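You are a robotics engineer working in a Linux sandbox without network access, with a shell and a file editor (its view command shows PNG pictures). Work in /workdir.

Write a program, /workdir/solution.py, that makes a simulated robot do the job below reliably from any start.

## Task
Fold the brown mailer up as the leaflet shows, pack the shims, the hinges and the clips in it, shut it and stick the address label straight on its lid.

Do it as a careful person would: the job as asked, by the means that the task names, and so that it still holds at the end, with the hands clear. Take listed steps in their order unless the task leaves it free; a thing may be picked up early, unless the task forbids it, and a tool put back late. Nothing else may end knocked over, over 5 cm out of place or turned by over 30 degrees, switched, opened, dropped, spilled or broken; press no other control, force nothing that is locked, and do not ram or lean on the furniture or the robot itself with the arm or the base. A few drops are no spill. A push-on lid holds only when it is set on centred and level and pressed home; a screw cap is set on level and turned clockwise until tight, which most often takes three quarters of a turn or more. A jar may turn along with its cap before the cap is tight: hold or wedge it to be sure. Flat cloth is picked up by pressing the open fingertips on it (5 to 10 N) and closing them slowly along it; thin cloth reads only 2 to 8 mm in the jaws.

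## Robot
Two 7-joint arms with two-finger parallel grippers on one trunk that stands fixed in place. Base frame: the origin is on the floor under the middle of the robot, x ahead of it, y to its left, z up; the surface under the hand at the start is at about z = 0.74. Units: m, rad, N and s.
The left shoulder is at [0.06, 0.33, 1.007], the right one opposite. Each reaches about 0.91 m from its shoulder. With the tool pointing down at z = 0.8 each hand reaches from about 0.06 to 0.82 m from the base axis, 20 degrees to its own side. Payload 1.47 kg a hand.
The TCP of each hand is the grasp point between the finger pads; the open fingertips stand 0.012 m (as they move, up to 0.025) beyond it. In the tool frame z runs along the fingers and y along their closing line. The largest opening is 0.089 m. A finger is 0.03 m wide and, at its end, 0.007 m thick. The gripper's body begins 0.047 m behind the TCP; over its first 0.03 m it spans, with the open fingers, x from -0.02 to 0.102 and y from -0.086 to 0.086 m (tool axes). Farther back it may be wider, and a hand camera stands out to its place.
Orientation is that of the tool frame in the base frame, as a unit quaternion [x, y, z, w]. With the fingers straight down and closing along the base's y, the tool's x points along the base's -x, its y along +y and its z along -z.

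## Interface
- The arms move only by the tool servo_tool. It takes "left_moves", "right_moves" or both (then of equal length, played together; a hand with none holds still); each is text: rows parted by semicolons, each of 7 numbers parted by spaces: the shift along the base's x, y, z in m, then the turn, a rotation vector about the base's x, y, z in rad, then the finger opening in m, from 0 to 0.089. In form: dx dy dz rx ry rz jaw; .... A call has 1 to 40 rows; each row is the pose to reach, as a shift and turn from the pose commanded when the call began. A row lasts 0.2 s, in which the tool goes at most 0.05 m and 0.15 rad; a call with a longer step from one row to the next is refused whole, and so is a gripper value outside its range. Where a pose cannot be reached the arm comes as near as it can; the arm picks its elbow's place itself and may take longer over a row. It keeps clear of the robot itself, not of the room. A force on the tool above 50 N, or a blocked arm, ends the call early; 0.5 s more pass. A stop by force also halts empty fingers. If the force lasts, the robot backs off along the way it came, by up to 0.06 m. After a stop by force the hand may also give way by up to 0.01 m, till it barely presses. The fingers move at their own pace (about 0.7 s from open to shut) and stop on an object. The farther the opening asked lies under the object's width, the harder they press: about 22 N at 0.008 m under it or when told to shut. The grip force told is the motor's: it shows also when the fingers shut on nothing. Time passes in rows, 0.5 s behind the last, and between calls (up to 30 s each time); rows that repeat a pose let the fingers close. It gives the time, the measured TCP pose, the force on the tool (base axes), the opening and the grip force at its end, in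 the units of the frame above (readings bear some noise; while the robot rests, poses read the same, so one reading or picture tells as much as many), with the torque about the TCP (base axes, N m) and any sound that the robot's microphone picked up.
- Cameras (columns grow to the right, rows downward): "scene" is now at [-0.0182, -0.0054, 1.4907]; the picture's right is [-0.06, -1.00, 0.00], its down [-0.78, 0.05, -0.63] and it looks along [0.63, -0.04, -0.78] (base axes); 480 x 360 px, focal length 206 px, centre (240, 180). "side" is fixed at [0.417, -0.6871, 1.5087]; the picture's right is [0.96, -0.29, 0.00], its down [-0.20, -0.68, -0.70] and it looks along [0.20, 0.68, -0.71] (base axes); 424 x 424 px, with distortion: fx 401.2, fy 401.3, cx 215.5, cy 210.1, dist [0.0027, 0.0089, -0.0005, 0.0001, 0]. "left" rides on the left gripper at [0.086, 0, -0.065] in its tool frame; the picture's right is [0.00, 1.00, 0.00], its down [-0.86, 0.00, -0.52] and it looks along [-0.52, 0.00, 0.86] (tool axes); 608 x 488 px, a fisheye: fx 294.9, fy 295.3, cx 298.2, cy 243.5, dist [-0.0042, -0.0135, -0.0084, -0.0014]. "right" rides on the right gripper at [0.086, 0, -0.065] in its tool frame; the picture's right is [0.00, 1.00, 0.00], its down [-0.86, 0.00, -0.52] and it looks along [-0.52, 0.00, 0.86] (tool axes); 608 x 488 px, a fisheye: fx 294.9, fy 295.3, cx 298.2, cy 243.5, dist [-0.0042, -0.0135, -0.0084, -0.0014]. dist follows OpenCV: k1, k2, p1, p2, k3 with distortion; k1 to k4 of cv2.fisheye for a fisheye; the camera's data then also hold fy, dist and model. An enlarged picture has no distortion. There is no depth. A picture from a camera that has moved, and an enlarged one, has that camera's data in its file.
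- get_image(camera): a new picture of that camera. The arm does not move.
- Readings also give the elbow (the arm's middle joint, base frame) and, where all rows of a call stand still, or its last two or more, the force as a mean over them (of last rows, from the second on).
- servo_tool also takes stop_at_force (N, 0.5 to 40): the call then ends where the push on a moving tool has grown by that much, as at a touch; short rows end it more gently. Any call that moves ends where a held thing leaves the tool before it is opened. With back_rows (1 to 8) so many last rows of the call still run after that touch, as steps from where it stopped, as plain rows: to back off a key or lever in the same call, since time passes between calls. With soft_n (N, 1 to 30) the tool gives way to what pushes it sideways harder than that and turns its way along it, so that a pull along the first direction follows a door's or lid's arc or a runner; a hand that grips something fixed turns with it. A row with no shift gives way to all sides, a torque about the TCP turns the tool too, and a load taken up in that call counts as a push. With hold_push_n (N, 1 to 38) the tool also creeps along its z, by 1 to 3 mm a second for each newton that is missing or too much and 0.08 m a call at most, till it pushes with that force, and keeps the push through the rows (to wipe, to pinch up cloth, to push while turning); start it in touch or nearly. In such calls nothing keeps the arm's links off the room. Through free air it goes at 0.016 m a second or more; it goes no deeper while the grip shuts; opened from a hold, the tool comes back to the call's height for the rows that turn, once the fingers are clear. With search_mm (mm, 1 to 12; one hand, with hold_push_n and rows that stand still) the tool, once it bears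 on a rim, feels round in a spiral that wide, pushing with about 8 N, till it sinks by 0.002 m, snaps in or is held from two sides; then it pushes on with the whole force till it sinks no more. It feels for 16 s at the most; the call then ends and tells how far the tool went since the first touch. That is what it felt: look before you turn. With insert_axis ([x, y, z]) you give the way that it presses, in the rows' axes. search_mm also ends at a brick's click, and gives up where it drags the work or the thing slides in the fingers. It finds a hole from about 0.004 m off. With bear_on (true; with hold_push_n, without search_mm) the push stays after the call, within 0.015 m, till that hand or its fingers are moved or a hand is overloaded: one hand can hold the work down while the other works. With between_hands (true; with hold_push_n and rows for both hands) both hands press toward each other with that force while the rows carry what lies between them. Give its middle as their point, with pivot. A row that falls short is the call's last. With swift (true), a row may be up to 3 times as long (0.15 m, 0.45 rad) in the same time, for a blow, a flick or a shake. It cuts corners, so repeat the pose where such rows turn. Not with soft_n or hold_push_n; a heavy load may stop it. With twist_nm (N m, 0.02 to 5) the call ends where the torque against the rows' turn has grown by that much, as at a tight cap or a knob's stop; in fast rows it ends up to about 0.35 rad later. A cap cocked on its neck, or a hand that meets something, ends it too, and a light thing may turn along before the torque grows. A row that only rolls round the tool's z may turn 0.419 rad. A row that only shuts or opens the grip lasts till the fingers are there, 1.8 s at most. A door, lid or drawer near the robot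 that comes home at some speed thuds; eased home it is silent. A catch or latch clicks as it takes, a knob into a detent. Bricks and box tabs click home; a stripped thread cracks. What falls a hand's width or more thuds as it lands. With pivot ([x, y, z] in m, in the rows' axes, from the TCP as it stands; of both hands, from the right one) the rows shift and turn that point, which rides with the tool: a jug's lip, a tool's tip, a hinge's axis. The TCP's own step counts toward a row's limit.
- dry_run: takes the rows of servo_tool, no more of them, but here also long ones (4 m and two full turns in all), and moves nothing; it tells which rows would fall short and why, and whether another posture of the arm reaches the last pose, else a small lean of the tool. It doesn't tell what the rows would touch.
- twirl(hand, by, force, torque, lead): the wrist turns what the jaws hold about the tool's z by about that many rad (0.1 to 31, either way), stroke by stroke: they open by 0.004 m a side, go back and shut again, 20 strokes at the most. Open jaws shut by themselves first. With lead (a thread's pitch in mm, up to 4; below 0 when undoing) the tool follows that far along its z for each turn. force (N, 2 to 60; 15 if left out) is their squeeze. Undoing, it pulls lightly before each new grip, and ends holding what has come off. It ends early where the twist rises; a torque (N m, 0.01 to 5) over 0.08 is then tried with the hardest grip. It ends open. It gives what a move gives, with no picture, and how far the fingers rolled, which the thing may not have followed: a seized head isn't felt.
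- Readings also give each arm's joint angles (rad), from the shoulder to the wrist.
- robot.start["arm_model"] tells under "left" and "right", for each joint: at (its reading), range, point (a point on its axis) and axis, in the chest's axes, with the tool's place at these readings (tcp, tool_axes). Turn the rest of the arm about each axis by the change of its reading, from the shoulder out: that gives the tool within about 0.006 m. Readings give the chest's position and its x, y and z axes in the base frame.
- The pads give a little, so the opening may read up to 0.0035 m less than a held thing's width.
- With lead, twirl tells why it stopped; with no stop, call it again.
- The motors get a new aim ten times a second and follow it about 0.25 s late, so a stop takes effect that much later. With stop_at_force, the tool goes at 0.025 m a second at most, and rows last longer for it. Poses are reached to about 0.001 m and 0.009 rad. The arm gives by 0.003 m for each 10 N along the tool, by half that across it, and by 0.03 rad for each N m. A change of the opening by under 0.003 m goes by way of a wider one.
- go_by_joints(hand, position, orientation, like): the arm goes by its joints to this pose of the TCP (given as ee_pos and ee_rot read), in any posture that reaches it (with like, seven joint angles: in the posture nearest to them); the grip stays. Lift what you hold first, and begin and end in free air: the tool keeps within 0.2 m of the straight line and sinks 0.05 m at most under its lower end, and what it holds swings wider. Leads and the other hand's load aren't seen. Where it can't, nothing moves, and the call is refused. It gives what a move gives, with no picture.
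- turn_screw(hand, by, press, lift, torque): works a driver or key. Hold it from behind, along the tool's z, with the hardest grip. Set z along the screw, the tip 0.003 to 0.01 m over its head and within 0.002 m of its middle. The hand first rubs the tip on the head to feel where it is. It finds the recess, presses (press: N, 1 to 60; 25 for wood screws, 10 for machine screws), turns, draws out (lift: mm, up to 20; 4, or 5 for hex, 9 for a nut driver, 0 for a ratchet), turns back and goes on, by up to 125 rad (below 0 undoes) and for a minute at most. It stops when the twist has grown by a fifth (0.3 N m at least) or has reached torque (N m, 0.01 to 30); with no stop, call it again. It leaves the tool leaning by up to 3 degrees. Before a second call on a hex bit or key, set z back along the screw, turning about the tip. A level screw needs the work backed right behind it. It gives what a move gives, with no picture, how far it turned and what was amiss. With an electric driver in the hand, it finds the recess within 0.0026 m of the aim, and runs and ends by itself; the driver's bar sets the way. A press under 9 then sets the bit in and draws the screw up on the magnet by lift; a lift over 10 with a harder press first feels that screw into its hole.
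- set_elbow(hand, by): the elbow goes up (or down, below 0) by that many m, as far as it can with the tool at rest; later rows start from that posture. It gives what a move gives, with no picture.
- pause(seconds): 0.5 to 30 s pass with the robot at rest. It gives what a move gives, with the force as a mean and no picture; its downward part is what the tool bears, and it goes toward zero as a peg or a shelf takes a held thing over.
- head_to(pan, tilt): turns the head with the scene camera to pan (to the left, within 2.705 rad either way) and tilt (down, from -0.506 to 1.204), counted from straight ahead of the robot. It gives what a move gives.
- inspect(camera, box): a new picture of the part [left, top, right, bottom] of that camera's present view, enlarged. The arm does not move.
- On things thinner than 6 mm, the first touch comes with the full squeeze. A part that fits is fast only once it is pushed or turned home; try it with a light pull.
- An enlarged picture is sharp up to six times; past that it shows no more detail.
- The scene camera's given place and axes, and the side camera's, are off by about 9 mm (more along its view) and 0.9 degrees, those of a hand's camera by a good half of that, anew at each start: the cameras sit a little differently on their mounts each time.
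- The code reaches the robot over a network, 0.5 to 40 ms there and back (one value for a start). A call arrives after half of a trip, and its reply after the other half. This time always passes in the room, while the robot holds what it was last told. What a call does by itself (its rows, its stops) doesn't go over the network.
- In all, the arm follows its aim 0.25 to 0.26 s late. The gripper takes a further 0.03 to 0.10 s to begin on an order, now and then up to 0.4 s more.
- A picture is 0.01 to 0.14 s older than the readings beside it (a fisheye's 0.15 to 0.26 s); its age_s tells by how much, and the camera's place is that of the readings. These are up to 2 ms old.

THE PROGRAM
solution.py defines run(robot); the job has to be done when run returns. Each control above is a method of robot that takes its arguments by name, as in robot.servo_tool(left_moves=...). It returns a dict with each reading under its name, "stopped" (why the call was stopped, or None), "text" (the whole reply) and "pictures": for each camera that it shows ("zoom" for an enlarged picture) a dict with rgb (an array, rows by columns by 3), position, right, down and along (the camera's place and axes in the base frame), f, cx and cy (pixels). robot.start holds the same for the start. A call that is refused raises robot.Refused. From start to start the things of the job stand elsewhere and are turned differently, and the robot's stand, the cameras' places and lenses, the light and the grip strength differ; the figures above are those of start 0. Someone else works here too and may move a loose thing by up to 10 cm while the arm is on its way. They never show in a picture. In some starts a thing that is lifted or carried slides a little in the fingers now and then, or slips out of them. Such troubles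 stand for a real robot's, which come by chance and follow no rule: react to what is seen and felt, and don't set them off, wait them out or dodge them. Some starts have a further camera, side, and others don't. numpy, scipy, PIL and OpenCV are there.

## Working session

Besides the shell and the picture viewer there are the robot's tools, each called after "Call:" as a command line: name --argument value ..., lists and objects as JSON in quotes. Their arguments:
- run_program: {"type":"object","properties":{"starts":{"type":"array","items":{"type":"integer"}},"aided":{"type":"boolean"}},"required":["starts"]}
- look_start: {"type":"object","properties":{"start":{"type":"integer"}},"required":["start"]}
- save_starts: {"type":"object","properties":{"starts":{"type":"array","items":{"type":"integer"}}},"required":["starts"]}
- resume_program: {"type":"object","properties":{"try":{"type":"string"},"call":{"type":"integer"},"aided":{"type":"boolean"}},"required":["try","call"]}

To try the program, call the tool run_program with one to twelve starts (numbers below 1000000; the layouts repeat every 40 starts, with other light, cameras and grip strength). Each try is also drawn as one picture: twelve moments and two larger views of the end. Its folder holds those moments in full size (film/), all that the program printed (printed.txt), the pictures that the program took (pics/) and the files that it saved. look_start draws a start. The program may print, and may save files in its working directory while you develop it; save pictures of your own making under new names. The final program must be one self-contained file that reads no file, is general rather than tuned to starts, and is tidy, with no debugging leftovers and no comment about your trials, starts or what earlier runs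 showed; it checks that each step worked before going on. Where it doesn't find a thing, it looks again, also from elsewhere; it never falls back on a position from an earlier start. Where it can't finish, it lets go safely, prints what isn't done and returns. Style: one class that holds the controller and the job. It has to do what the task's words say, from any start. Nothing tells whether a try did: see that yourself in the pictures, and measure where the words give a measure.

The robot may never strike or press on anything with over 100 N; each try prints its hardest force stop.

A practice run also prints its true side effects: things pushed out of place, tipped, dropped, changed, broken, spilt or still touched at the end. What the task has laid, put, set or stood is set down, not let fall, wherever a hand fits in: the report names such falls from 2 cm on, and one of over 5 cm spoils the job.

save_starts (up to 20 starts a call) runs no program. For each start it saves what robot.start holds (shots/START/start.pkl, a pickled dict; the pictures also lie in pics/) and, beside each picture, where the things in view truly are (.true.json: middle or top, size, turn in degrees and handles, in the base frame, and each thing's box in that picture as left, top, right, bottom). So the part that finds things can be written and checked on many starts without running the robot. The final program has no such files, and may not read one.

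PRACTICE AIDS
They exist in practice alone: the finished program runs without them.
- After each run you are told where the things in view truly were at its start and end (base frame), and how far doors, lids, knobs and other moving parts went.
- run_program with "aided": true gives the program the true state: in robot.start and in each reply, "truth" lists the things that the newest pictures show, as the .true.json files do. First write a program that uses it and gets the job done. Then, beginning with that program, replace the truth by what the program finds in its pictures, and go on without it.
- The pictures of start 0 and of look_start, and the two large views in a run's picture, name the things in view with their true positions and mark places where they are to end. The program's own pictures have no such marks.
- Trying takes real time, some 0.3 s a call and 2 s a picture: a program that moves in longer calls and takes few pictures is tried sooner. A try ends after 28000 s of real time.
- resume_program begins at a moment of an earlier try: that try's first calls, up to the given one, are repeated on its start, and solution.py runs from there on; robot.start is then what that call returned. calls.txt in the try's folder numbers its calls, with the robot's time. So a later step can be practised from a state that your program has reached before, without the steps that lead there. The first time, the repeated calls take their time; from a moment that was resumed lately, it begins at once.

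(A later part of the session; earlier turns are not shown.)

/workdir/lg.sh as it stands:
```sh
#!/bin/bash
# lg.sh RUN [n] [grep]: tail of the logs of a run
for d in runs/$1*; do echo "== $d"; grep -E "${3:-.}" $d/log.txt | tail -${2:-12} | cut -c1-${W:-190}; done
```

Call:
run_program --starts '[66,49,61,43,75,78,48,50,51,54]' --aided true

```text
start 66: the program ran to its end; ended at 637 s after 426 calls; force stops 0; side effects: none; picture: runs/090_start66/film.png
truly, at the start (base frame, m): brown mailer middle [0.551, -0.129, 0.741], turned -121.0 degrees; shims middle [0.598, 0.326, 0.748], turned -4.0 degrees; brown mailer inside top [0.555, -0.131, 0.743], turned -121.0 degrees; hinges middle [0.746, 0.217, 0.748], turned 49.0 degrees; clips middle [0.636, 0.211, 0.748], turned -103.0 degrees; address label middle [0.494, -0.514, 0.815], turned -53.0 degrees; brown mailer right wall top middle [0.463, -0.278, 0.741], turned to 0.0 degrees (shut 90.0, open 0.0); brown mailer right outer wall middle [0.483, -0.244, 0.741], turned to -0.0 degrees (shut 90.0, open 0.0); brown mailer right inner wall middle [0.443, -0.312, 0.741], turned to 0.0 degrees (shut 90.0, open 0.0); brown mailer right back ear middle [0.568, -0.278, 0.741], turned to 0.0 degrees (shut 90.0, open 0.0); brown mailer right front ear middle [0.413, -0.186, 0.741], turned to -0.0 degrees (shut 90.0, open 0.0); brown mailer left inner wall middle [0.659, 0.054, 0.741], turned to 0.0 degrees (shut 90.0, open 0.0); brown mailer left front ear middle [0.535, 0.02, 0.741], turned to -0.0 degrees (shut 90.0, open 0.0); brown mailer left wall top middle [0.64, 0.021, 0.741], turned to 0.0 degrees (shut 90.0, open 0.0); label feeder middle [0.532, -0.485, 0.777], turned -53.0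 degrees; brown mailer left outer wall middle [0.62, -0.013, 0.741], turned to -0.0 degrees (shut 90.0, open 0.0)
truly, at the end (base frame, m): brown mailer middle [0.573, 0.0, 0.741], turned -98.0 degrees; shims middle [0.576, 0.0, 0.751], turned -98.0 degrees; brown mailer inside top [0.577, -0.001, 0.743], turned -98.0 degrees; hinges middle [0.576, -0.001, 0.767], turned 83.0 degrees; clips middle [0.576, 0.0, 0.783], turned -97.0 degrees; address label middle [0.577, -0.019, 0.812], turned -101.0 degrees; brown mailer left wall top middle [0.586, 0.094, 0.813], turned to 91.2 degrees (shut 90.0, open 0.0); brown mailer left outer wall middle [0.586, 0.098, 0.778], turned to 89.6 degrees (shut 90.0, open 0.0); brown mailer left lid wing middle [0.595, 0.085, 0.784], turned to 89.2 degrees (shut 90.0, open 0.0); brown mailer right wall top middle [0.56, -0.094, 0.814], turned to 85.8 degrees (shut 90.0, open 0.0); brown mailer left back ear middle [0.62, 0.089, 0.779], turned to 89.5 degrees (shut 90.0, open 0.0); brown mailer left inner wall middle [0.585, 0.09, 0.778], turned to 88.3 degrees (shut 90.0, open 0.0); brown mailer left front ear middle [0.555, 0.098, 0.776], turned to 89.5 degrees (shut 90.0, open 0.0); brown mailer right outer wall middle [0.559, -0.098, 0.778], turned to 89.6 degrees (shut 90.0, open 0.0); brown mailer right lid wing middle [0.572, -0.088, 0.784], turned to 89.2 degrees (shut 90.0, open 0.0); brown mailer right back ear middle [0.594, -0.099, 0.779], turned to 89.5 degrees (shut 90.0, open 0.0)
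truly, parts that move: brown mailer right wall top turns from 90 (shut) to 0 (open) degrees: 0 at the start, -0.5 to 97 on the way, 85.8 at the end; brown mailer right outer wall turns from 90 (shut) to 0 (open) degrees: -0 at the start, -0 to 90.3 on the way, 89.6 at the end; brown mailer right inner wall turns from 90 (shut) to 0 (open) degrees: 0 at the start, -0.4 to 109.5 on the way, 93.6 at the end; brown mailer right back ear turns from 90 (shut) to 0 (open) degrees: 0 at the start, -26.6 to 167.2 on the way, 89.5 at the end; brown mailer right front ear turns from 90 (shut) to 0 (open) degrees: -0 at the start, -28 to 171.7 on the way, 89.5 at the end; brown mailer left inner wall turns from 90 (shut) to 0 (open) degrees: 0 at the start, 0 to 108.7 on the way, 88.3 at the end; brown mailer left front ear turns from 90 (shut) to 0 (open) degrees: -0 at the start, -11.6 to 168 on the way, 89.5 at the end; brown mailer left wall top turns from 90 (shut) to 0 (open) degrees: 0 at the start, -0.4 to 98.9 on the way, 91.2 at the end

start 49: the program ran to its end; ended at 609 s after 396 calls; force stops 0; side effects: none; picture: runs/090_start49/film.png
truly, at the start (base frame, m): brown mailer middle [0.52, -0.072, 0.741], turned -85.0 degrees; shims middle [0.451, 0.306, 0.748], turned -119.0 degrees; brown mailer inside top [0.524, -0.072, 0.743], turned -85.0 degrees; hinges middle [0.624, 0.168, 0.748], turned 75.0 degrees; clips middle [0.644, 0.313, 0.748], turned 78.0 degrees; address label middle [0.488, -0.428, 0.815], turned -65.0 degrees; brown mailer right wall top middle [0.536, -0.246, 0.741], turned to 0.0 degrees (shut 90.0, open 0.0); brown mailer right inner wall middle [0.539, -0.284, 0.741], turned to 0.0 degrees (shut 90.0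, open 0.0); brown mailer right outer wall middle [0.532, -0.206, 0.741], turned to -0.0 degrees (shut 90.0, open 0.0); label feeder middle [0.532, -0.408, 0.777], turned -65.0 degrees; brown mailer right back ear middle [0.621, -0.184, 0.741], turned to 0.0 degrees (shut 90.0, open 0.0); brown mailer right front ear middle [0.441, -0.199, 0.741], turned to -0.0 degrees (shut 90.0, open 0.0); brown mailer right lid wing middle [0.711, -0.17, 0.741], turned to 0.0 degrees (shut 90.0, open 0.0); brown mailer left inner wall middle [0.502, 0.139, 0.741], turned to 0.0 degrees (shut 90.0, open 0.0); brown mailer back wall middle [0.612, -0.064, 0.741], turned to -0.0 degrees (shut 90.0, open 0.0); brown mailer left wall top middle [0.505, 0.101, 0.741], turned to 0.0 degrees (shut 90.0, open 0.0)
truly, at the end (base frame, m): brown mailer middle [0.571, 0.001, 0.741], turned -97.0 degrees; shims middle [0.574, 0.001, 0.751], turned -97.0 degrees; brown mailer inside top [0.575, 0.0, 0.743], turned -97.0 degrees; hinges middle [0.574, -0.001, 0.767], turned 84.0 degrees; clips middle [0.575, 0.0, 0.783], turned 83.0 degrees; address label middle [0.578, -0.021, 0.813], turned -97.0 degrees; brown mailer left wall top middle [0.582, 0.095, 0.814], turned to 88.8 degrees (shut 90.0, open 0.0); label feeder middle [0.532, -0.408, 0.777], turned -65.0 degrees; brown mailer left outer wall middle [0.582, 0.098, 0.778], turned to 89.6 degrees (shut 90.0, open 0.0); brown mailer left lid wing middle [0.591, 0.086, 0.784], turned to 89.2 degrees (shut 90.0, open 0.0); brown mailer left back ear middle [0.616, 0.091, 0.778], turned to 89.5 degrees (shut 90.0, open 0.0); brown mailer left inner wall middle [0.581, 0.091, 0.778], turned to 90.6 degrees (shut 90.0, open 0.0); brown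 mailer left front ear middle [0.551, 0.099, 0.776], turned to 89.5 degrees (shut 90.0, open 0.0); brown mailer right wall top middle [0.56, -0.094, 0.814], turned to 85.4 degrees (shut 90.0, open 0.0); brown mailer right outer wall middle [0.559, -0.097, 0.778], turned to 89.6 degrees (shut 90.0, open 0.0); brown mailer right lid wing middle [0.571, -0.087, 0.784], turned to 89.2 degrees (shut 90.0, open 0.0)
truly, parts that move: brown mailer right wall top turns from 90 (shut) to 0 (open) degrees: 0 at the start, -0.6 to 98.4 on the way, 85.4 at the end; brown mailer right inner wall turns from 90 (shut) to 0 (open) degrees: 0 at the start, -0.4 to 109.7 on the way, 94 at the end; brown mailer right outer wall turns from 90 (shut) to 0 (open) degrees: -0 at the start, -0 to 90.3 on the way, 89.6 at the end; brown mailer right back ear turns from 90 (shut) to 0 (open) degrees: 0 at the start, -23.2 to 164.4 on the way, 89.5 at the end; brown mailer right front ear turns from 90 (shut) to 0 (open) degrees: -0 at the start, -37.1 to 171.3 on the way, 89.5 at the end; brown mailer right lid wing turns from 90 (shut) to 0 (open) degrees: 0 at the start, 0 to 172 on the way, 89.2 at the end; brown mailer left inner wall turns from 90 (shut) to 0 (open) degrees: 0 at the start, 0 to 110.2 on the way, 90.6 at the end; brown mailer back wall turns from 90 (shut) to 0 (open) degrees: -0 at the start, -0 to 148.2 on the way, 84.4 at the end

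start 61: the program ran to its end; ended at 594 s after 384 calls; force stops 0; side effects: none; picture: runs/090_start61/film.png
truly, at the start (base frame, m): brown mailer middle [0.524, -0.014, 0.741], turned -117.0 degrees; shims middle [0.477, 0.333, 0.748], turned 115.0 degrees; brown mailer inside top [0.528, -0.016, 0.743], turned -117.0 degrees; hinges middle [0.61, 0.357, 0.748], turned -1.0 degrees; clips middle [0.393, 0.216, 0.748], turned -3.0 degrees; address label middle [0.549, -0.431, 0.815], turned -59.0 degrees; brown mailer right outer wall middle [0.464, -0.134, 0.741], turned to -0.0 degrees (shut 90.0, open 0.0); brown mailer right wall top middle [0.446, -0.169, 0.741], turned to 0.0 degrees (shut 90.0, open 0.0); brown mailer right front ear middle [0.39, -0.081, 0.741], turned to -0.0 degrees (shut 90.0, open 0.0); brown mailer right inner wall middle [0.429, -0.204, 0.741], turned to 0.0 degrees (shut 90.0, open 0.0); brown mailer right back ear middle [0.551, -0.162, 0.741], turned to 0.0 degrees (shut 90.0, open 0.0); brown mailer front wall middle [0.443, 0.027, 0.741], turned to 0.0 degrees (shut 90.0, open 0.0); brown mailer back wall middle [0.606, -0.055, 0.741], turned to -0.0 degrees (shut 90.0, open 0.0); brown mailer right lid wing middle [0.635, -0.197, 0.741], turned to 0.0 degrees (shut 90.0, open 0.0); brown mailer left front ear middle [0.497, 0.133, 0.741], turned to -0.0 degrees (shut 90.0, open 0.0); brown mailer lid middle [0.686, -0.096, 0.741], turned to -0.0 degrees (shut 90.0, open 0.0)
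truly, at the end (base frame, m): brown mailer middle [0.571, -0.003, 0.741], turned -97.0 degrees; shims middle [0.576, -0.006, 0.751], turned 83.0 degrees; brown mailer inside top [0.575, -0.003, 0.743], turned -97.0 degrees; hinges middle [0.576, -0.004, 0.767], turned -97.0 degrees; clips middle [0.575, -0.004, 0.783], turned -97.0 degrees; address label middle [0.58, -0.025, 0.813], turned -97.0 degrees; brown mailer left wall top middle [0.583, 0.092, 0.813], turned to 91.2 degrees (shut 90.0, open 0.0); brown mailer left outer wall middle [0.583, 0.095, 0.778], turned to 89.6 degrees (shut 90.0, open 0.0); label feeder middle [0.59, -0.406, 0.777], turned -59.0 degrees; brown mailer left lid wing middle [0.592, 0.083, 0.784], turned to 89.2 degrees (shut 90.0, open 0.0); brown mailer left back ear middle [0.617, 0.087, 0.778], turned to 89.5 degrees (shut 90.0, open 0.0); brown mailer left inner wall middle [0.582, 0.088, 0.778], turned to 88.3 degrees (shut 90.0, open 0.0); brown mailer left front ear middle [0.552, 0.095, 0.776], turned to 89.5 degrees (shut 90.0, open 0.0); brown mailer right wall top middle [0.56, -0.097, 0.814], turned to 85.9 degrees (shut 90.0, open 0.0); brown mailer right outer wall middle [0.559, -0.101, 0.778], turned to 89.6 degrees (shut 90.0, open 0.0); brown mailer right lid wing middle [0.571, -0.091, 0.784], turned to 89.2 degrees (shut 90.0, open 0.0)
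truly, parts that move: brown mailer right outer wall turns from 90 (shut) to 0 (open) degrees: -0 at the start, -0 to 90.3 on the way, 89.6 at the end; brown mailer right wall top turns from 90 (shut) to 0 (open) degrees: 0 at the start, -0.7 to 98.5 on the way, 85.9 at the end; brown mailer right front ear turns from 90 (shut) to 0 (open) degrees: -0 at the start, -35.8 to 170.2 on the way, 89.5 at the end; brown mailer right inner wall turns from 90 (shut) to 0 (open) degrees: 0 at the start, -0.4 to 109.4 on the way, 93.5 at the end; brown mailer right back ear turns from 90 (shut) to 0 (open) degrees: 0 at the start, -21.2 to 164.3 on the way, 89.5 at the end; brown mailer front wall turns from 90 (shut) to 0 (open) degrees: 0 at the start, 0 to 152.2 on the way, 89.2 at the end; brown mailer back wall turns from 90 (shut) to 0 (open) degrees: -0 at the start, -0 to 147.4 on the way, 84 at the end; brown mailer right lid wing turns from 90 (shut) to 0 (open) degrees: 0 at the start, 0 to 172 on the way, 89.2 at the end

start 43: the program ran to its end; ended at 594 s after 394 calls; force stops 0; side effects: none; picture: runs/090_start43/film.png
truly, at the start (base frame, m): brown mailer middle [0.559, 0.029, 0.741], turned -80.0 degrees; shims middle [0.611, 0.321, 0.748], turned -8.0 degrees; brown mailer inside top [0.563, 0.03, 0.743], turned -80.0 degrees; hinges middle [0.791, 0.336, 0.748], turned -179.0 degrees; clips middle [0.714, 0.448, 0.748], turned -28.0 degrees; address label middle [0.493, -0.356, 0.815], turned -121.0 degrees; brown mailer right front ear middle [0.49, -0.104, 0.741], turned to -0.0 degrees (shut 90.0, open 0.0); brown mailer front wall middle [0.469, 0.014, 0.741], turned to 0.0 degrees (shut 90.0, open 0.0); brown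 mailer right outer wall middle [0.582, -0.103, 0.741], turned to -0.0 degrees (shut 90.0, open 0.0); brown mailer right wall top middle [0.588, -0.142, 0.741], turned to 0.0 degrees (shut 90.0, open 0.0); brown mailer right inner wall middle [0.595, -0.18, 0.741], turned to 0.0 degrees (shut 90.0, open 0.0); brown mailer left front ear middle [0.45, 0.132, 0.741], turned to -0.0 degrees (shut 90.0, open 0.0); brown mailer left inner wall middle [0.523, 0.239, 0.741], turned to 0.0 degrees (shut 90.0, open 0.0); brown mailer right back ear middle [0.668, -0.074, 0.741], turned to 0.0 degrees (shut 90.0, open 0.0); brown mailer left wall top middle [0.53, 0.201, 0.741], turned to 0.0 degrees (shut 90.0, open 0.0); brown mailer back wall middle [0.649, 0.045, 0.741], turned to -0.0 degrees (shut 90.0, open 0.0)
truly, at the end (base frame, m): brown mailer middle [0.572, 0.048, 0.741], turned -79.0 degrees; shims middle [0.575, 0.05, 0.751], turned -79.0 degrees; brown mailer inside top [0.576, 0.049, 0.743], turned -79.0 degrees; hinges middle [0.577, 0.05, 0.767], turned 101.0 degrees; clips middle [0.575, 0.051, 0.783], turned -79.0 degrees; address label middle [0.585, 0.029, 0.813], turned -77.0 degrees; brown mailer left wall top middle [0.554, 0.142, 0.814], turned to 89.2 degrees (shut 90.0, open 0.0); brown mailer left outer wall middle [0.553, 0.145, 0.778], turned to 89.6 degrees (shut 90.0, open 0.0); brown mailer left lid wing middle [0.565, 0.136, 0.784], turned to 89.2 degrees (shut 90.0, open 0.0); brown mailer right wall top middle [0.589, -0.045, 0.814], turned to 85.4 degrees (shut 90.0, open 0.0); brown mailer left back ear middle [0.588, 0.148, 0.778], turned to 89.5 degrees (shut 90.0, open 0.0); brown mailer left inner wall middle [0.555, 0.138, 0.778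], turned to 90.2 degrees (shut 90.0, open 0.0); brown mailer left front ear middle [0.523, 0.136, 0.776], turned to 89.5 degrees (shut 90.0, open 0.0); brown mailer right outer wall middle [0.59, -0.048, 0.778], turned to 89.6 degrees (shut 90.0, open 0.0); label feeder middle [0.534, -0.381, 0.777], turned -121.0 degrees; brown mailer right lid wing middle [0.598, -0.036, 0.784], turned to 89.2 degrees (shut 90.0, open 0.0)
truly, parts that move: brown mailer right front ear turns from 90 (shut) to 0 (open) degrees: -0 at the start, -34 to 169.6 on the way, 89.5 at the end; brown mailer front wall turns from 90 (shut) to 0 (open) degrees: 0 at the start, -1.3 to 151.5 on the way, 89.2 at the end; brown mailer right outer wall turns from 90 (shut) to 0 (open) degrees: -0 at the start, -0.3 to 90.3 on the way, 89.6 at the end; brown mailer right wall top turns from 90 (shut) to 0 (open) degrees: 0 at the start, -0.5 to 97.5 on the way, 85.4 at the end; brown mailer right inner wall turns from 90 (shut) to 0 (open) degrees: 0 at the start, -0.5 to 109.7 on the way, 94 at the end; brown mailer left front ear turns from 90 (shut) to 0 (open) degrees: -0 at the start, -15.2 to 170.4 on the way, 89.5 at the end; brown mailer left inner wall turns from 90 (shut) to 0 (open) degrees: 0 at the start, 0 to 109.6 on the way, 90.2 at the end; brown mailer right back ear turns from 90 (shut) to 0 (open) degrees: 0 at the start, -15.9 to 160.2 on the way, 89.5 at the end

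start 75: the program ran to its end; ended at 636 s after 425 calls; force stops 0; side effects: none; picture: runs/090_start75/film.png
truly, at the start (base frame, m): brown mailer middle [0.453, -0.132, 0.741], turned -108.0 degrees; shims middle [0.509, 0.185, 0.748], turned 56.0 degrees; brown mailer inside top [0.457, -0.133, 0.743], turned -108.0 degrees; hinges middle [0.761, 0.027, 0.748], turned -170.0 degrees; clips middle [0.627, 0.085, 0.748], turned 72.0 degrees; address label middle [0.554, -0.652, 0.815], turned -96.0 degrees; brown mailer right inner wall middle [0.388, -0.334, 0.741], turned to 0.0 degrees (shut 90.0, open 0.0); brown mailer right wall top middle [0.4, -0.298, 0.741], turned to 0.0 degrees (shut 90.0, open 0.0); brown mailer right outer wall middle [0.412, -0.26, 0.741], turned to -0.0 degrees (shut 90.0, open 0.0); brown mailer right back ear middle [0.503, -0.274, 0.741], turned to 0.0 degrees (shut 90.0, open 0.0); brown mailer left inner wall middle [0.518, 0.07, 0.741], turned to 0.0 degrees (shut 90.0, open 0.0); brown mailer left wall top middle [0.506, 0.034, 0.741], turned to 0.0 degrees (shut 90.0, open 0.0); brown mailer left front ear middle [0.404, 0.009, 0.741], turned to -0.0 degrees (shut 90.0, open 0.0); brown mailer right front ear middle [0.331, -0.219, 0.741], turned to -0.0 degrees (shut 90.0, open 0.0); brown mailer left outer wall middle [0.494, -0.004, 0.741], turned to -0.0 degrees (shut 90.0, open 0.0); brown mailer right lid wing middle [0.591, -0.296, 0.741], turned to 0.0 degrees (shut 90.0, open 0.0)
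truly, at the end (base frame, m): brown mailer middle [0.572, -0.081, 0.741], turned -98.0 degrees; shims middle [0.577, -0.081, 0.751], turned 82.0 degrees; brown mailer inside top [0.576, -0.081, 0.743], turned -98.0 degrees; hinges middle [0.576, -0.082, 0.767], turned 82.0 degrees; clips middle [0.576, -0.082, 0.783], turned 82.0 degrees; address label middle [0.575, -0.101, 0.813], turned -96.0 degrees; brown mailer left wall top middle [0.585, 0.014, 0.814], turned to 89.5 degrees (shut 90.0, open 0.0); brown mailer left outer wall middle [0.586, 0.017, 0.778], turned to 89.6 degrees (shut 90.0, open 0.0); brown mailer left lid wing middle [0.591, 0.005, 0.784], turned to 89.2 degrees (shut 90.0, open 0.0); brown mailer left inner wall middle [0.585, 0.01, 0.778], turned to 89.9 degrees (shut 90.0, open 0.0); brown mailer left back ear middle [0.617, 0.009, 0.777], turned to 89.5 degrees (shut 90.0, open 0.0); brown mailer right wall top middle [0.559, -0.175, 0.814], turned to 84.5 degrees (shut 90.0, open 0.0); brown mailer left front ear middle [0.554, 0.018, 0.776], turned to 89.5 degrees (shut 90.0, open 0.0); brown mailer right outer wall middle [0.559, -0.178, 0.778], turned to 89.6 degrees (shut 90.0, open 0.0); brown mailer right lid wing middle [0.567, -0.168, 0.784], turned to 89.7 degrees (shut 90.0, open 0.0); brown mailer right inner wall middle [0.56, -0.171, 0.779], turned to 94.9 degrees (shut 90.0, open 0.0)
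truly, parts that move: brown mailer right inner wall turns from 90 (shut) to 0 (open) degrees: 0 at the start, -0.3 to 110.8 on the way, 94.9 at the end; brown mailer right wall top turns from 90 (shut) to 0 (open) degrees: 0 at the start, -0.4 to 87.3 on the way, 84.5 at the end; brown mailer right outer wall turns from 90 (shut) to 0 (open) degrees: -0 at the start, -0 to 90.3 on the way, 89.6 at the end; brown mailer right back ear turns from 90 (shut) to 0 (open) degrees: 0 at the start, -27.4 to 166 on the way, 89.5 at the end; brown mailer left inner wall turns from 90 (shut) to 0 (open) degrees: 0 at the start, -0.2 to 109.6 on the way, 89.9 at the end; brown mailer left wall top turns from 90 (shut) to 0 (open) degrees: 0 at the start, -0.3 to 97.4 on the way, 89.5 at the end; brown mailer left front ear turns from 90 (shut) to 0 (open) degrees: -0 at the start, -16.7 to 171.7 on the way, 89.5 at the end; brown mailer right front ear turns from 90 (shut) to 0 (open) degrees: -0 at the start, -36 to 170.9 on the way, 89.5 at the end

start 78: the program ran to its end; ended at 574 s after 372 calls; force stops 0; side effects: none; picture: runs/090_start78/film.png
truly, at the start (base frame, m): brown mailer middle [0.526, -0.04, 0.741], turned -42.0 degrees; shims middle [0.52, 0.428, 0.748], turned -48.0 degrees; brown mailer inside top [0.529, -0.037, 0.743], turned -42.0 degrees; hinges middle [0.808, 0.237, 0.748], turned 78.0 degrees; clips middle [0.707, 0.327, 0.748], turned -107.0 degrees; address label middle [0.501, -0.403, 0.815], turned -89.0 degrees; brown mailer front wall middle [0.465, -0.108, 0.741], turned to 0.0 degrees (shut 90.0, open 0.0); brown mailer left front ear middle [0.377, -0.027, 0.741], turned to -0.0 degrees (shut 90.0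, open 0.0); brown mailer right front ear middle [0.555, -0.187, 0.741], turned to -0.0 degrees (shut 90.0, open 0.0); brown mailer left outer wall middle [0.426, 0.05, 0.741], turned to -0.0 degrees (shut 90.0, open 0.0); brown mailer right outer wall middle [0.626, -0.13, 0.741], turned to -0.0 degrees (shut 90.0, open 0.0); brown mailer left wall top middle [0.397, 0.076, 0.741], turned to -0.0 degrees (shut 90.0, open 0.0); brown mailer back wall middle [0.587, 0.028, 0.741], turned to -0.0 degrees (shut 90.0, open 0.0); brown mailer right wall top middle [0.655, -0.157, 0.741], turned to 0.0 degrees (shut 90.0, open 0.0); brown mailer left inner wall middle [0.368, 0.102, 0.741], turned to -0.0 degrees (shut 90.0, open 0.0); brown mailer left back ear middle [0.497, 0.107, 0.741], turned to 0.0 degrees (shut 90.0, open 0.0)
truly, at the end (base frame, m): brown mailer middle [0.57, -0.01, 0.741], turned -97.0 degrees; shims middle [0.575, -0.012, 0.751], turned -97.0 degrees; brown mailer inside top [0.574, -0.011, 0.743], turned -97.0 degrees; hinges middle [0.575, -0.015, 0.767], turned 83.0 degrees; clips middle [0.572, -0.015, 0.783], turned -97.0 degrees; address label middle [0.576, -0.034, 0.813], turned -97.0 degrees; brown mailer left wall top middle [0.582, 0.084, 0.814], turned to 89.7 degrees (shut 90.0, open 0.0); label feeder middle [0.549, -0.402, 0.777], turned -89.0 degrees; brown mailer left outer wall middle [0.583, 0.087, 0.778], turned to 89.6 degrees (shut 90.0, open 0.0); brown mailer left lid wing middle [0.593, 0.075, 0.784], turned to 89.2 degrees (shut 90.0, open 0.0); brown mailer left back ear middle [0.617, 0.08, 0.779], turned to 89.5 degrees (shut 90.0, open 0.0); brown mailer left inner wall middle [0.582, 0.08, 0.778], turned to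 89.7 degrees (shut 90.0, open 0.0); brown mailer right wall top middle [0.558, -0.105, 0.814], turned to 86.1 degrees (shut 90.0, open 0.0); brown mailer left front ear middle [0.551, 0.088, 0.777], turned to 89.5 degrees (shut 90.0, open 0.0); brown mailer right outer wall middle [0.558, -0.108, 0.778], turned to 89.6 degrees (shut 90.0, open 0.0); brown mailer right lid wing middle [0.57, -0.098, 0.784], turned to 89.2 degrees (shut 90.0, open 0.0)
truly, parts that move: brown mailer front wall turns from 90 (shut) to 0 (open) degrees: 0 at the start, -0.1 to 149.8 on the way, 88.9 at the end; brown mailer left front ear turns from 90 (shut) to 0 (open) degrees: -0 at the start, -11.8 to 172 on the way, 89.5 at the end; brown mailer right front ear turns from 90 (shut) to 0 (open) degrees: -0 at the start, -27.8 to 172 on the way, 89.5 at the end; brown mailer left outer wall turns from 90 (shut) to 0 (open) degrees: -0 at the start, -0 to 90.3 on the way, 89.6 at the end; brown mailer right outer wall turns from 90 (shut) to 0 (open) degrees: -0 at the start, -0.1 to 90.3 on the way, 89.6 at the end; brown mailer left wall top turns from 90 (shut) to 0 (open) degrees: -0 at the start, -0.4 to 97.9 on the way, 89.7 at the end; brown mailer back wall turns from 90 (shut) to 0 (open) degrees: -0 at the start, -0 to 150 on the way, 83.7 at the end; brown mailer right wall top turns from 90 (shut) to 0 (open) degrees: 0 at the start, -0.6 to 97.8 on the way, 86.1 at the end

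start 48: the program ran to its end; ended at 567 s after 397 calls; force stops 0; side effects: none; picture: runs/090_start48/film.png
truly, at the start (base frame, m): brown mailer middle [0.492, -0.065, 0.741], turned -65.0 degrees; shims middle [0.452, 0.266, 0.748], turned -97.0 degrees; brown mailer inside top [0.496, -0.063, 0.743], turned -65.0 degrees; hinges middle [0.697, 0.167, 0.748], turned -179.0 degrees; clips middle [0.614, 0.341, 0.748], turned -85.0 degrees; address label middle [0.476, -0.381, 0.815], turned -125.0 degrees; brown mailer front wall middle [0.409, -0.103, 0.741], turned to 0.0 degrees (shut 90.0, open 0.0); brown mailer right front ear middle [0.46, -0.211, 0.741], turned to -0.0 degrees (shut 90.0, open 0.0); brown mailer left inner wall middle [0.403, 0.128, 0.741], turned to 0.0 degrees (shut 90.0, open 0.0); brown mailer right outer wall middle [0.548, -0.187, 0.741], turned to -0.0 degrees (shut 90.0, open 0.0); brown mailer left wall top middle [0.419, 0.093, 0.741], turned to 0.0 degrees (shut 90.0, open 0.0); brown mailer right wall top middle [0.565, -0.223, 0.741], turned to 0.0 degrees (shut 90.0, open 0.0); brown mailer left back ear middle [0.524, 0.081, 0.741], turned to 0.0 degrees (shut 90.0, open 0.0); brown mailer left front ear middle [0.36, 0.006, 0.741], turned to -0.0 degrees (shut 90.0, open 0.0); brown mailer back wall middle [0.575, -0.027, 0.741], turned to -0.0 degrees (shut 90.0, open 0.0); brown mailer left outer wall middle [0.436, 0.057, 0.741], turned to -0.0 degrees (shut 90.0, open 0.0)
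truly, at the end (base frame, m): brown mailer middle [0.573, 0.02, 0.741], turned -94.0 degrees; shims middle [0.574, 0.019, 0.751], turned -94.0 degrees; brown mailer inside top [0.577, 0.02, 0.743], turned -94.0 degrees; hinges middle [0.572, 0.02, 0.767], turned 87.0 degrees; clips middle [0.575, 0.019, 0.783], turned -94.0 degrees; address label middle [0.476, -0.381, 0.815], turned -125.0 degrees; label feeder middle [0.515, -0.409, 0.777], turned -125.0 degrees; brown mailer right front ear middle [0.535, -0.073, 0.776], turned to 89.5 degrees (shut 90.0, open 0.0); brown mailer right wall top middle [0.567, -0.075, 0.814], turned to 85.8 degrees (shut 90.0, open 0.0); brown mailer right outer wall middle [0.566, -0.078, 0.778], turned to 89.6 degrees (shut 90.0, open 0.0); brown mailer right inner wall middle [0.567, -0.071, 0.779], turned to 93.7 degrees (shut 90.0, open 0.0); brown mailer right lid wing middle [0.569, -0.067, 0.785], turned to 89.2 degrees (shut 90.0, open 0.0); brown mailer right back ear middle [0.597, -0.077, 0.776], turned to 89.5 degrees (shut 90.0, open 0.0)
truly, parts that move: brown mailer front wall turns from 90 (shut) to 0 (open) degrees: 0 at the start, -0.1 to 150.4 on the way, 89.2 at the end; brown mailer right front ear turns from 90 (shut) to 0 (open) degrees: -0 at the start, -28.2 to 169.9 on the way, 89.5 at the end; brown mailer left inner wall turns from 90 (shut) to 0 (open) degrees: 0 at the start, 0 to 109.4 on the way, 89.3 at the end; brown mailer right outer wall turns from 90 (shut) to 0 (open) degrees: -0 at the start, -0.1 to 90.3 on the way, 89.6 at the end; brown mailer left wall top turns from 90 (shut) to 0 (open) degrees: 0 at the start, -0.4 to 98 on the way, 90.1 at the end; brown mailer right wall top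 turns from 90 (shut) to 0 (open) degrees: 0 at the start, -0.5 to 98 on the way, 85.8 at the end; brown mailer left back ear turns from 90 (shut) to 0 (open) degrees: 0 at the start, -15.9 to 160.3 on the way, 89.5 at the end; brown mailer left front ear turns from 90 (shut) to 0 (open) degrees: -0 at the start, -11.8 to 167.2 on the way, 89.5 at the end
FAIL ['label'] the arm does not get where it should

start 50: the program ran to its end; ended at 615 s after 402 calls; force stops 0; side effects: none; picture: runs/090_start50/film.png
truly, at the start (base frame, m): brown mailer middle [0.524, -0.039, 0.741], turned -94.0 degrees; shims middle [0.746, 0.29, 0.748], turned -176.0 degrees; brown mailer inside top [0.528, -0.04, 0.743], turned -94.0 degrees; hinges middle [0.728, 0.181, 0.748], turned 8.0 degrees; clips middle [0.586, 0.325, 0.748], turned 40.0 degrees; address label middle [0.673, -0.361, 0.815], turned -105.0 degrees; brown mailer right front ear middle [0.427, -0.153, 0.741], turned to -0.0 degrees (shut 90.0, open 0.0); brown mailer right outer wall middle [0.516, -0.173, 0.741], turned to -0.0 degrees (shut 90.0, open 0.0); brown mailer front wall middle [0.433, -0.033, 0.741], turned to -0.0 degrees (shut 90.0, open 0.0); brown mailer left inner wall middle [0.538, 0.173, 0.741], turned to 0.0 degrees (shut 90.0, open 0.0); brown mailer right wall top middle [0.513, -0.213, 0.741], turned to 0.0 degrees (shut 90.0, open 0.0); brown mailer left wall top middle [0.536, 0.134, 0.741], turned to 0.0 degrees (shut 90.0, open 0.0); brown mailer right inner wall middle [0.51, -0.251, 0.741], turned to 0.0 degrees (shut 90.0, open 0.0); brown mailer left outer wall middle [0.533, 0.095, 0.741], turned to -0.0 degrees (shut 90.0, open 0.0); brown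 mailer right back ear middle [0.606, -0.165, 0.741], turned to 0.0 degrees (shut 90.0, open 0.0); brown mailer left front ear middle [0.442, 0.086, 0.741], turned to -0.0 degrees (shut 90.0, open 0.0)
truly, at the end (base frame, m): brown mailer middle [0.575, 0.008, 0.741], turned -96.0 degrees; shims middle [0.579, 0.01, 0.751], turned 84.0 degrees; brown mailer inside top [0.579, 0.008, 0.743], turned -96.0 degrees; hinges middle [0.58, 0.006, 0.767], turned -96.0 degrees; clips middle [0.579, 0.008, 0.783], turned -96.0 degrees; address label middle [0.584, -0.015, 0.812], turned -94.0 degrees; brown mailer left wall top middle [0.585, 0.103, 0.814], turned to 82.5 degrees (shut 90.0, open 0.0); brown mailer left outer wall middle [0.586, 0.106, 0.778], turned to 89.6 degrees (shut 90.0, open 0.0); brown mailer right wall top middle [0.565, -0.086, 0.814], turned to 85.2 degrees (shut 90.0, open 0.0); brown mailer left lid wing middle [0.596, 0.094, 0.784], turned to 89.2 degrees (shut 90.0, open 0.0); brown mailer left back ear middle [0.62, 0.099, 0.779], turned to 89.5 degrees (shut 90.0, open 0.0); brown mailer left inner wall middle [0.585, 0.099, 0.779], turned to 96.9 degrees (shut 90.0, open 0.0); brown mailer left front ear middle [0.552, 0.107, 0.778], turned to 89.5 degrees (shut 90.0, open 0.0); brown mailer right outer wall middle [0.565, -0.09, 0.778], turned to 89.6 degrees (shut 90.0, open 0.0); brown mailer right lid wing middle [0.578, -0.08, 0.784], turned to 89.2 degrees (shut 90.0, open 0.0); brown mailer right back ear middle [0.6, -0.09, 0.779], turned to 89.5 degrees (shut 90.0, open 0.0)
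truly, parts that move: brown mailer right front ear turns from 90 (shut) to 0 (open) degrees: -0 at the start, -29.5 to 170.4 on the way, 89.5 at the end; brown mailer right outer wall turns from 90 (shut) to 0 (open) degrees: -0 at the start, -0.4 to 90.8 on the way, 89.6 at the end; brown mailer front wall turns from 90 (shut) to 0 (open) degrees: -0 at the start, -0.3 to 151 on the way, 86.3 at the end; brown mailer left inner wall turns from 90 (shut) to 0 (open) degrees: 0 at the start, -0.1 to 109.4 on the way, 96.9 at the end; brown mailer right wall top turns from 90 (shut) to 0 (open) degrees: 0 at the start, -0.5 to 88.6 on the way, 85.2 at the end; brown mailer left wall top turns from 90 (shut) to 0 (open) degrees: 0 at the start, -0.5 to 98.3 on the way, 82.5 at the end; brown mailer right inner wall turns from 90 (shut) to 0 (open) degrees: 0 at the start, -0.5 to 110.3 on the way, 94.2 at the end; brown mailer left outer wall turns from 90 (shut) to 0 (open) degrees: -0 at the start, -0 to 90.3 on the way, 89.6 at the end

start 51: the program ran to its end; ended at 613 s after 407 calls; force stops 0; side effects: none; picture: runs/090_start51/film.png
truly, at the start (base frame, m): brown mailer middle [0.56, 0.042, 0.741], turned -86.0 degrees; shims middle [0.487, 0.419, 0.748], turned -107.0 degrees; brown mailer inside top [0.564, 0.043, 0.743], turned -86.0 degrees; hinges middle [0.665, 0.329, 0.748], turned 14.0 degrees; clips middle [0.624, 0.425, 0.748], turned 6.0 degrees; address label middle [0.626, -0.329, 0.815], turned -89.0 degrees; brown mailer right front ear middle [0.48, -0.084, 0.741], turned to -0.0 degrees (shut 90.0, open 0.0); brown mailer right outer wall middle [0.571, -0.092, 0.741], turned to -0.0 degrees (shut 90.0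, open 0.0); brown mailer right wall top middle [0.574, -0.131, 0.741], turned to 0.0 degrees (shut 90.0, open 0.0); brown mailer right inner wall middle [0.577, -0.17, 0.741], turned to 0.0 degrees (shut 90.0, open 0.0); brown mailer front wall middle [0.469, 0.035, 0.741], turned to 0.0 degrees (shut 90.0, open 0.0); brown mailer right back ear middle [0.659, -0.07, 0.741], turned to 0.0 degrees (shut 90.0, open 0.0); brown mailer back wall middle [0.652, 0.049, 0.741], turned to -0.0 degrees (shut 90.0, open 0.0); brown mailer left front ear middle [0.461, 0.155, 0.741], turned to -0.0 degrees (shut 90.0, open 0.0); label feeder middle [0.674, -0.328, 0.777], turned -89.0 degrees; brown mailer left outer wall middle [0.55, 0.177, 0.741], turned to -0.0 degrees (shut 90.0, open 0.0)
truly, at the end (base frame, m): brown mailer middle [0.571, 0.044, 0.741], turned -81.0 degrees; shims middle [0.573, 0.047, 0.751], turned -81.0 degrees; brown mailer inside top [0.575, 0.045, 0.743], turned -81.0 degrees; hinges middle [0.576, 0.045, 0.767], turned -81.0 degrees; clips middle [0.575, 0.042, 0.783], turned -81.0 degrees; address label middle [0.584, 0.028, 0.813], turned -79.0 degrees; brown mailer left wall top middle [0.556, 0.138, 0.814], turned to 88.9 degrees (shut 90.0, open 0.0); label feeder middle [0.674, -0.328, 0.777], turned -89.0 degrees; brown mailer left outer wall middle [0.555, 0.142, 0.778], turned to 89.6 degrees (shut 90.0, open 0.0); brown mailer left lid wing middle [0.568, 0.132, 0.784], turned to 89.2 degrees (shut 90.0, open 0.0); brown mailer left back ear middle [0.59, 0.144, 0.779], turned to 89.5 degrees (shut 90.0, open 0.0); brown mailer left inner wall middle [0.556, 0.135, 0.778], turned to 90.6 degrees (shut 90.0, open 0.0); brown mailer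 left front ear middle [0.525, 0.133, 0.776], turned to 89.5 degrees (shut 90.0, open 0.0); brown mailer right wall top middle [0.586, -0.05, 0.814], turned to 86.2 degrees (shut 90.0, open 0.0); brown mailer right outer wall middle [0.587, -0.053, 0.778], turned to 89.6 degrees (shut 90.0, open 0.0); brown mailer right lid wing middle [0.596, -0.04, 0.784], turned to 89.2 degrees (shut 90.0, open 0.0)
truly, parts that move: brown mailer right front ear turns from 90 (shut) to 0 (open) degrees: -0 at the start, -31.5 to 171.9 on the way, 89.5 at the end; brown mailer right outer wall turns from 90 (shut) to 0 (open) degrees: -0 at the start, -0 to 90.3 on the way, 89.6 at the end; brown mailer right wall top turns from 90 (shut) to 0 (open) degrees: 0 at the start, -0.5 to 97.9 on the way, 86.2 at the end; brown mailer right inner wall turns from 90 (shut) to 0 (open) degrees: 0 at the start, -0.5 to 110.7 on the way, 93.2 at the end; brown mailer front wall turns from 90 (shut) to 0 (open) degrees: 0 at the start, -0.1 to 150.8 on the way, 89.2 at the end; brown mailer right back ear turns from 90 (shut) to 0 (open) degrees: 0 at the start, -19.4 to 159.8 on the way, 89.5 at the end; brown mailer back wall turns from 90 (shut) to 0 (open) degrees: -0 at the start, -0 to 147 on the way, 83.7 at the end; brown mailer left front ear turns from 90 (shut) to 0 (open) degrees: -0 at the start, -13.7 to 165.7 on the way, 89.5 at the end

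start 54: the program ran to its end; ended at 622 s after 424 calls; force stops 0; side effects: none; picture: runs/090_start54/film.png
truly, at the start (base frame, m): brown mailer middle [0.478, -0.045, 0.741], turned -93.0 degrees; shims middle [0.501, 0.381, 0.748], turned -60.0 degrees; brown mailer inside top [0.482, -0.045, 0.743], turned -93.0 degrees; hinges middle [0.719, 0.188, 0.748], turned 131.0 degrees; clips middle [0.596, 0.26, 0.748], turned 164.0 degrees; address label middle [0.43, -0.406, 0.815], turned -88.0 degrees; brown mailer left inner wall middle [0.489, 0.167, 0.741], turned to 0.0 degrees (shut 90.0, open 0.0); brown mailer left wall top middle [0.487, 0.129, 0.741], turned to 0.0 degrees (shut 90.0, open 0.0); brown mailer left outer wall middle [0.485, 0.089, 0.741], turned to -0.0 degrees (shut 90.0, open 0.0); brown mailer right outer wall middle [0.47, -0.179, 0.741], turned to -0.0 degrees (shut 90.0, open 0.0); brown mailer right front ear middle [0.381, -0.159, 0.741], turned to -0.0 degrees (shut 90.0, open 0.0); brown mailer left front ear middle [0.394, 0.08, 0.741], turned to -0.0 degrees (shut 90.0, open 0.0); brown mailer right wall top middle [0.468, -0.219, 0.741], turned to 0.0 degrees (shut 90.0, open 0.0); brown mailer front wall middle [0.387, -0.04, 0.741], turned to -0.0 degrees (shut 90.0, open 0.0); brown mailer right back ear middle [0.561, -0.169, 0.741], turned to 0.0 degrees (shut 90.0, open 0.0); brown mailer right inner wall middle [0.466, -0.257, 0.741], turned to 0.0 degrees (shut 90.0, open 0.0)
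truly, at the end (base frame, m): brown mailer middle [0.571, -0.006, 0.741], turned -96.0 degrees; shims middle [0.574, -0.007, 0.751], turned -95.0 degrees; brown mailer inside top [0.575, -0.006, 0.743], turned -96.0 degrees; hinges middle [0.575, -0.009, 0.767], turned 84.0 degrees; clips middle [0.574, -0.009, 0.783], turned 84.0 degrees; address label middle [0.583, -0.031, 0.813], turned -94.0 degrees; brown mailer left wall top middle [0.582, 0.089, 0.814], turned to 86.3 degrees (shut 90.0, open 0.0); brown mailer left outer wall middle [0.582, 0.092, 0.778], turned to 89.6 degrees (shut 90.0, open 0.0); label feeder middle [0.478, -0.404, 0.777], turned -88.0 degrees; brown mailer left lid wing middle [0.592, 0.079, 0.784], turned to 90.1 degrees (shut 90.0, open 0.0); brown mailer left inner wall middle [0.581, 0.085, 0.779], turned to 93.1 degrees (shut 90.0, open 0.0); brown mailer left back ear middle [0.616, 0.085, 0.779], turned to 89.5 degrees (shut 90.0, open 0.0); brown mailer left front ear middle [0.551, 0.092, 0.776], turned to 89.5 degrees (shut 90.0, open 0.0); brown mailer right wall top middle [0.561, -0.1, 0.814], turned to 86.0 degrees (shut 90.0, open 0.0); brown mailer right outer wall middle [0.56, -0.104, 0.778], turned to 89.6 degrees (shut 90.0, open 0.0); brown mailer right lid wing middle [0.573, -0.094, 0.784], turned to 89.2 degrees (shut 90.0, open 0.0)
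truly, parts that move: brown mailer left inner wall turns from 90 (shut) to 0 (open) degrees: 0 at the start, 0 to 109.4 on the way, 93.1 at the end; brown mailer left wall top turns from 90 (shut) to 0 (open) degrees: 0 at the start, -0.4 to 97.6 on the way, 86.3 at the end; brown mailer left outer wall turns from 90 (shut) to 0 (open) degrees: -0 at the start, -0.2 to 90.3 on the way, 89.6 at the end; brown mailer right outer wall turns from 90 (shut) to 0 (open) degrees: -0 at the start, -0 to 90.3 on the way, 89.6 at the end; brown mailer right front ear turns from 90 (shut) to 0 (open) degrees: -0 at the start, -25.5 to 169.8 on the way, 89.5 at the end; brown mailer left front ear turns from 90 (shut) to 0 (open) degrees: -0 at the start, -10.1 to 171 on the way, 89.5 at the end; brown mailer right wall top turns from 90 (shut) to 0 (open) degrees: 0 at the start, -0.4 to 98.1 on the way, 86 at the end; brown mailer front wall turns from 90 (shut) to 0 (open) degrees: -0 at the start, -0.1 to 148.9 on the way, 89.2 at the end
```

```bash
cd /workdir; cp rest.py tmp/rest_090.py; for d in runs/090_*; do echo "$d $(grep -E '^shut' $d/log.txt | tail -1 | cut -c1-100) | $(grep -E '^laid' $d/log.txt | cut -c1-30 | tr '\n' ' ') | $(grep -E '^label ' $d/log.txt | cut -c1-110)"; done; ./lg.sh 090_start48 22
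```

```text
runs/090_start43 shut t495  b(-0,-1 y1 t0) li=92 tuF=87 Rto=85 Lliwi=89 Rliwi=89 | laid [ 0.5 -2.3  2. ] t547 r 5  | label True [ 8.7 -1.1  2.3] t592  b(1,-2 y0 t0) label [23, 8, 73] y2 t2
runs/090_start48 shut t536  b(1,-2 y-1 t0) li=92 Rto=86 tuF=88 Rliwi=89 Rin=94 Lliwi=89 |  | 
runs/090_start49 shut t506  b(0,-2 y-0 t0) li=92 Rto=85 tuF=88 Rliwi=89 Rin=94 Lliwi=89 | laid [-2.   1.6 -0.1] t562 r 5  | label True [ 8.  -1.3  0.3] t606  b(-1,-2 y-0 t0) label [21, 8, 73] y-0 t2
runs/090_start50 shut t511  b(0,1 y0 t0) li=92 Rto=86 F=86 tuF=88 Lto=82 Rliwi=89 Rin=94 Lliwi=89 | laid [-1.2 -2.2  0.8] t567 r 5  | label True [10.5 -4.5  2.4] t613  b(1,-1 y0 t0) label [23, 10, 72] y2 t2
runs/090_start51 shut t511  b(1,-2 y1 t0) li=92 tuF=88 Rto=86 Lliwi=89 Rliwi=89 | laid [-0.4  1.   1.3] t565 r 4  | label True [9.4 2.6 2. ] t610  b(1,-2 y-0 t0) label [18, 9, 73] y2 t2
runs/090_start54 shut t520  b(-0,0 y-0 t0) li=91 Rto=86 tuF=88 Lto=86 Rliwi=89 Lliwi=90 Rin=93 | laid [ 3.  -4.6  3.1] t574 r 5  | label True [12.4 -5.9  2.9] t620  b(0,-1 y0 t0) label [24, 13, 73] y2 t2
runs/090_start61 shut t492  b(0,-1 y0 t0) li=92 Rto=86 tuF=88 Rliwi=89 Rin=94 Lliwi=89 | laid [ 0.1 -0.6  0.5] t547 r 5  | label True [10.2 -3.1  0.8] t591  b(1,-1 y0 t0) label [22, 10, 73] y0 t2
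runs/090_start66 shut t533  b(1,-2 y-1 t0) li=92 Rto=86 tuF=87 Rliwi=89 Rin=94 Lliwi=89 | laid [-0.1  2.4 -0.1] t589 r 5  | label True [ 8.1 -1.7 -2.6] t635  b(2,1 y-0 t0) label [20, 8, 72] y-3 t2
runs/090_start75 shut t535  b(-0,-1 y0 t0) li=92 Rto=85 tuF=88 Rliwi=90 Rin=95 Lliwi=89 | laid [-0.   0.2  1.4] t588 r 5  | label True [ 4.4 -0.8  1.9] t634  b(1,-2 y-0 t0) label [20, 4, 73] y2 t2
runs/090_start78 shut t471  b(0,0 y-0 t0) li=92 Rto=86 tuF=88 Rliwi=89 Rin=93 Lliwi=89 | laid [-2.4 -1.  -0.7] t526 r 5  | label True [ 7.3 -4.1  1.5] t571  b(0,-1 y0 t0) label [23, 8, 73] y0 t2
== runs/090_start48
tucked t527 l -5.2 -30.6 117.3 -90 -15 55 F[0,-1,2] J[-2.1,0.6,1.2] b(-0,-1 y-1 t0) tuF=123 li=35 Rliwi=88 Lliwi=89 Rto=86
inside True t529 l -5.1 -47.6 82.8 -90 -15 55 F[1,-2,-1] J[-2.2,0.7,1.3] b(-0,-1 y-1 t0) tuF=114 li=62 Rliwi=89 Rto=86 Lliwi=89
off t530 r 5.2 -6.5 103.5 -0 -15 -0 F[1,1,2] J[0.7,0.9,0.0] b(-0,-1 y-1 t0) li=64 tuF=108 Rliwi=89 Rto=86 Lliwi=89 Rin=94
down t532 r 5.8 -25.9 80.9 -0 -15 -0 F[1,2,1] J[0.8,0.8,0.0] b(1,-2 y-1 t0) li=85 tuF=94 Rto=86 Rliwi=89 Rin=94
pressed t534 r 5.0 -24.7 72.7 -0 -15 0 F[2,-4,10] J[0.8,0.8,0.0] b(1,-2 y-1 t0) li=92 tuF=88 Rto=86 Rliwi=89 Rin=94
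shut t536  b(1,-2 y-1 t0) li=92 Rto=86 tuF=88 Rliwi=89 Rin=94 Lliwi=89
ajar 0.00 t540  b(1,-2 y-1 t0) Rto=86 Rliwi=89 Rin=94 li=92 tuF=88
DONE shut t542  b(1,-2 y-1 t0) label [401, -32, 75] y-38 t0
## stick_label call 367
   see box 0.96 [488, 20, -88] err 0.2 1.0 0.4
   see box 0.97 [573, 20, -94] err 0.3 0.5 0.2
   see label 0.92 [476, -381, -125] err -1.2 0.8 0.4
   ! ['right hand out of reach, approached as far as the arm can: r']  ow 9 (row 9: the arm would meet the robot's body; short by 0.009 m and 0.122 rad)
   ! ['right hand out of reach, approached as far as the arm can: r']  ow 1 (row 1: the arm would meet the robot's body; short by 0.009 m and 0.122 rad)
   ! ['right hand out of reach, approached as far as the arm can: r']  ow 1 (row 1: the arm would meet the robot's body; short by 0.01 m and 0.122 rad)
   ! ['right hand out of reach, approached as far as the arm can: r']  ow 1 (row 1: the arm would meet the robot's body; short by 0.009 m and 0.122 rad)
   ! ['right hand out of reach, approached as far as the arm can: r']  ow 1 (row 1: the arm would meet the robot's body; short by 0.01 m and 0.122 rad)
   ! ['right hand out of reach, approached as far as the arm can: r']  ow 1 (row 1: the arm would meet the robot's body; short by 0.01 m and 0.122 rad)
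   ! ['right hand out of reach, approached as far as the arm can: r']  ow 1 (row 1: the arm would meet the robot's body; short by 0.01 m and 0.122 rad)
['guarded:1338', 'work:1238', 'f:1362', 'stick_label:1092', 'take_label:1052', 'go:1312', 'go:226', 'play:273'] RuntimeError('the arm does not get where it should')
FAIL t567 l 658.1 -666.4 285.9 34 0 -0 F[0,0,1] J[-0.5,1.5,-0.2] b(-385,-147 y31 t0) label [0, 1, 75] y-0 t0
FAIL t567 r 41.2 -34.6 143.3 30 -42 35 F[0,0,0] J[0.4,-0.2,0.1] b(-385,-147 y31 t0) label [0, 1, 75] y-0 t0
```

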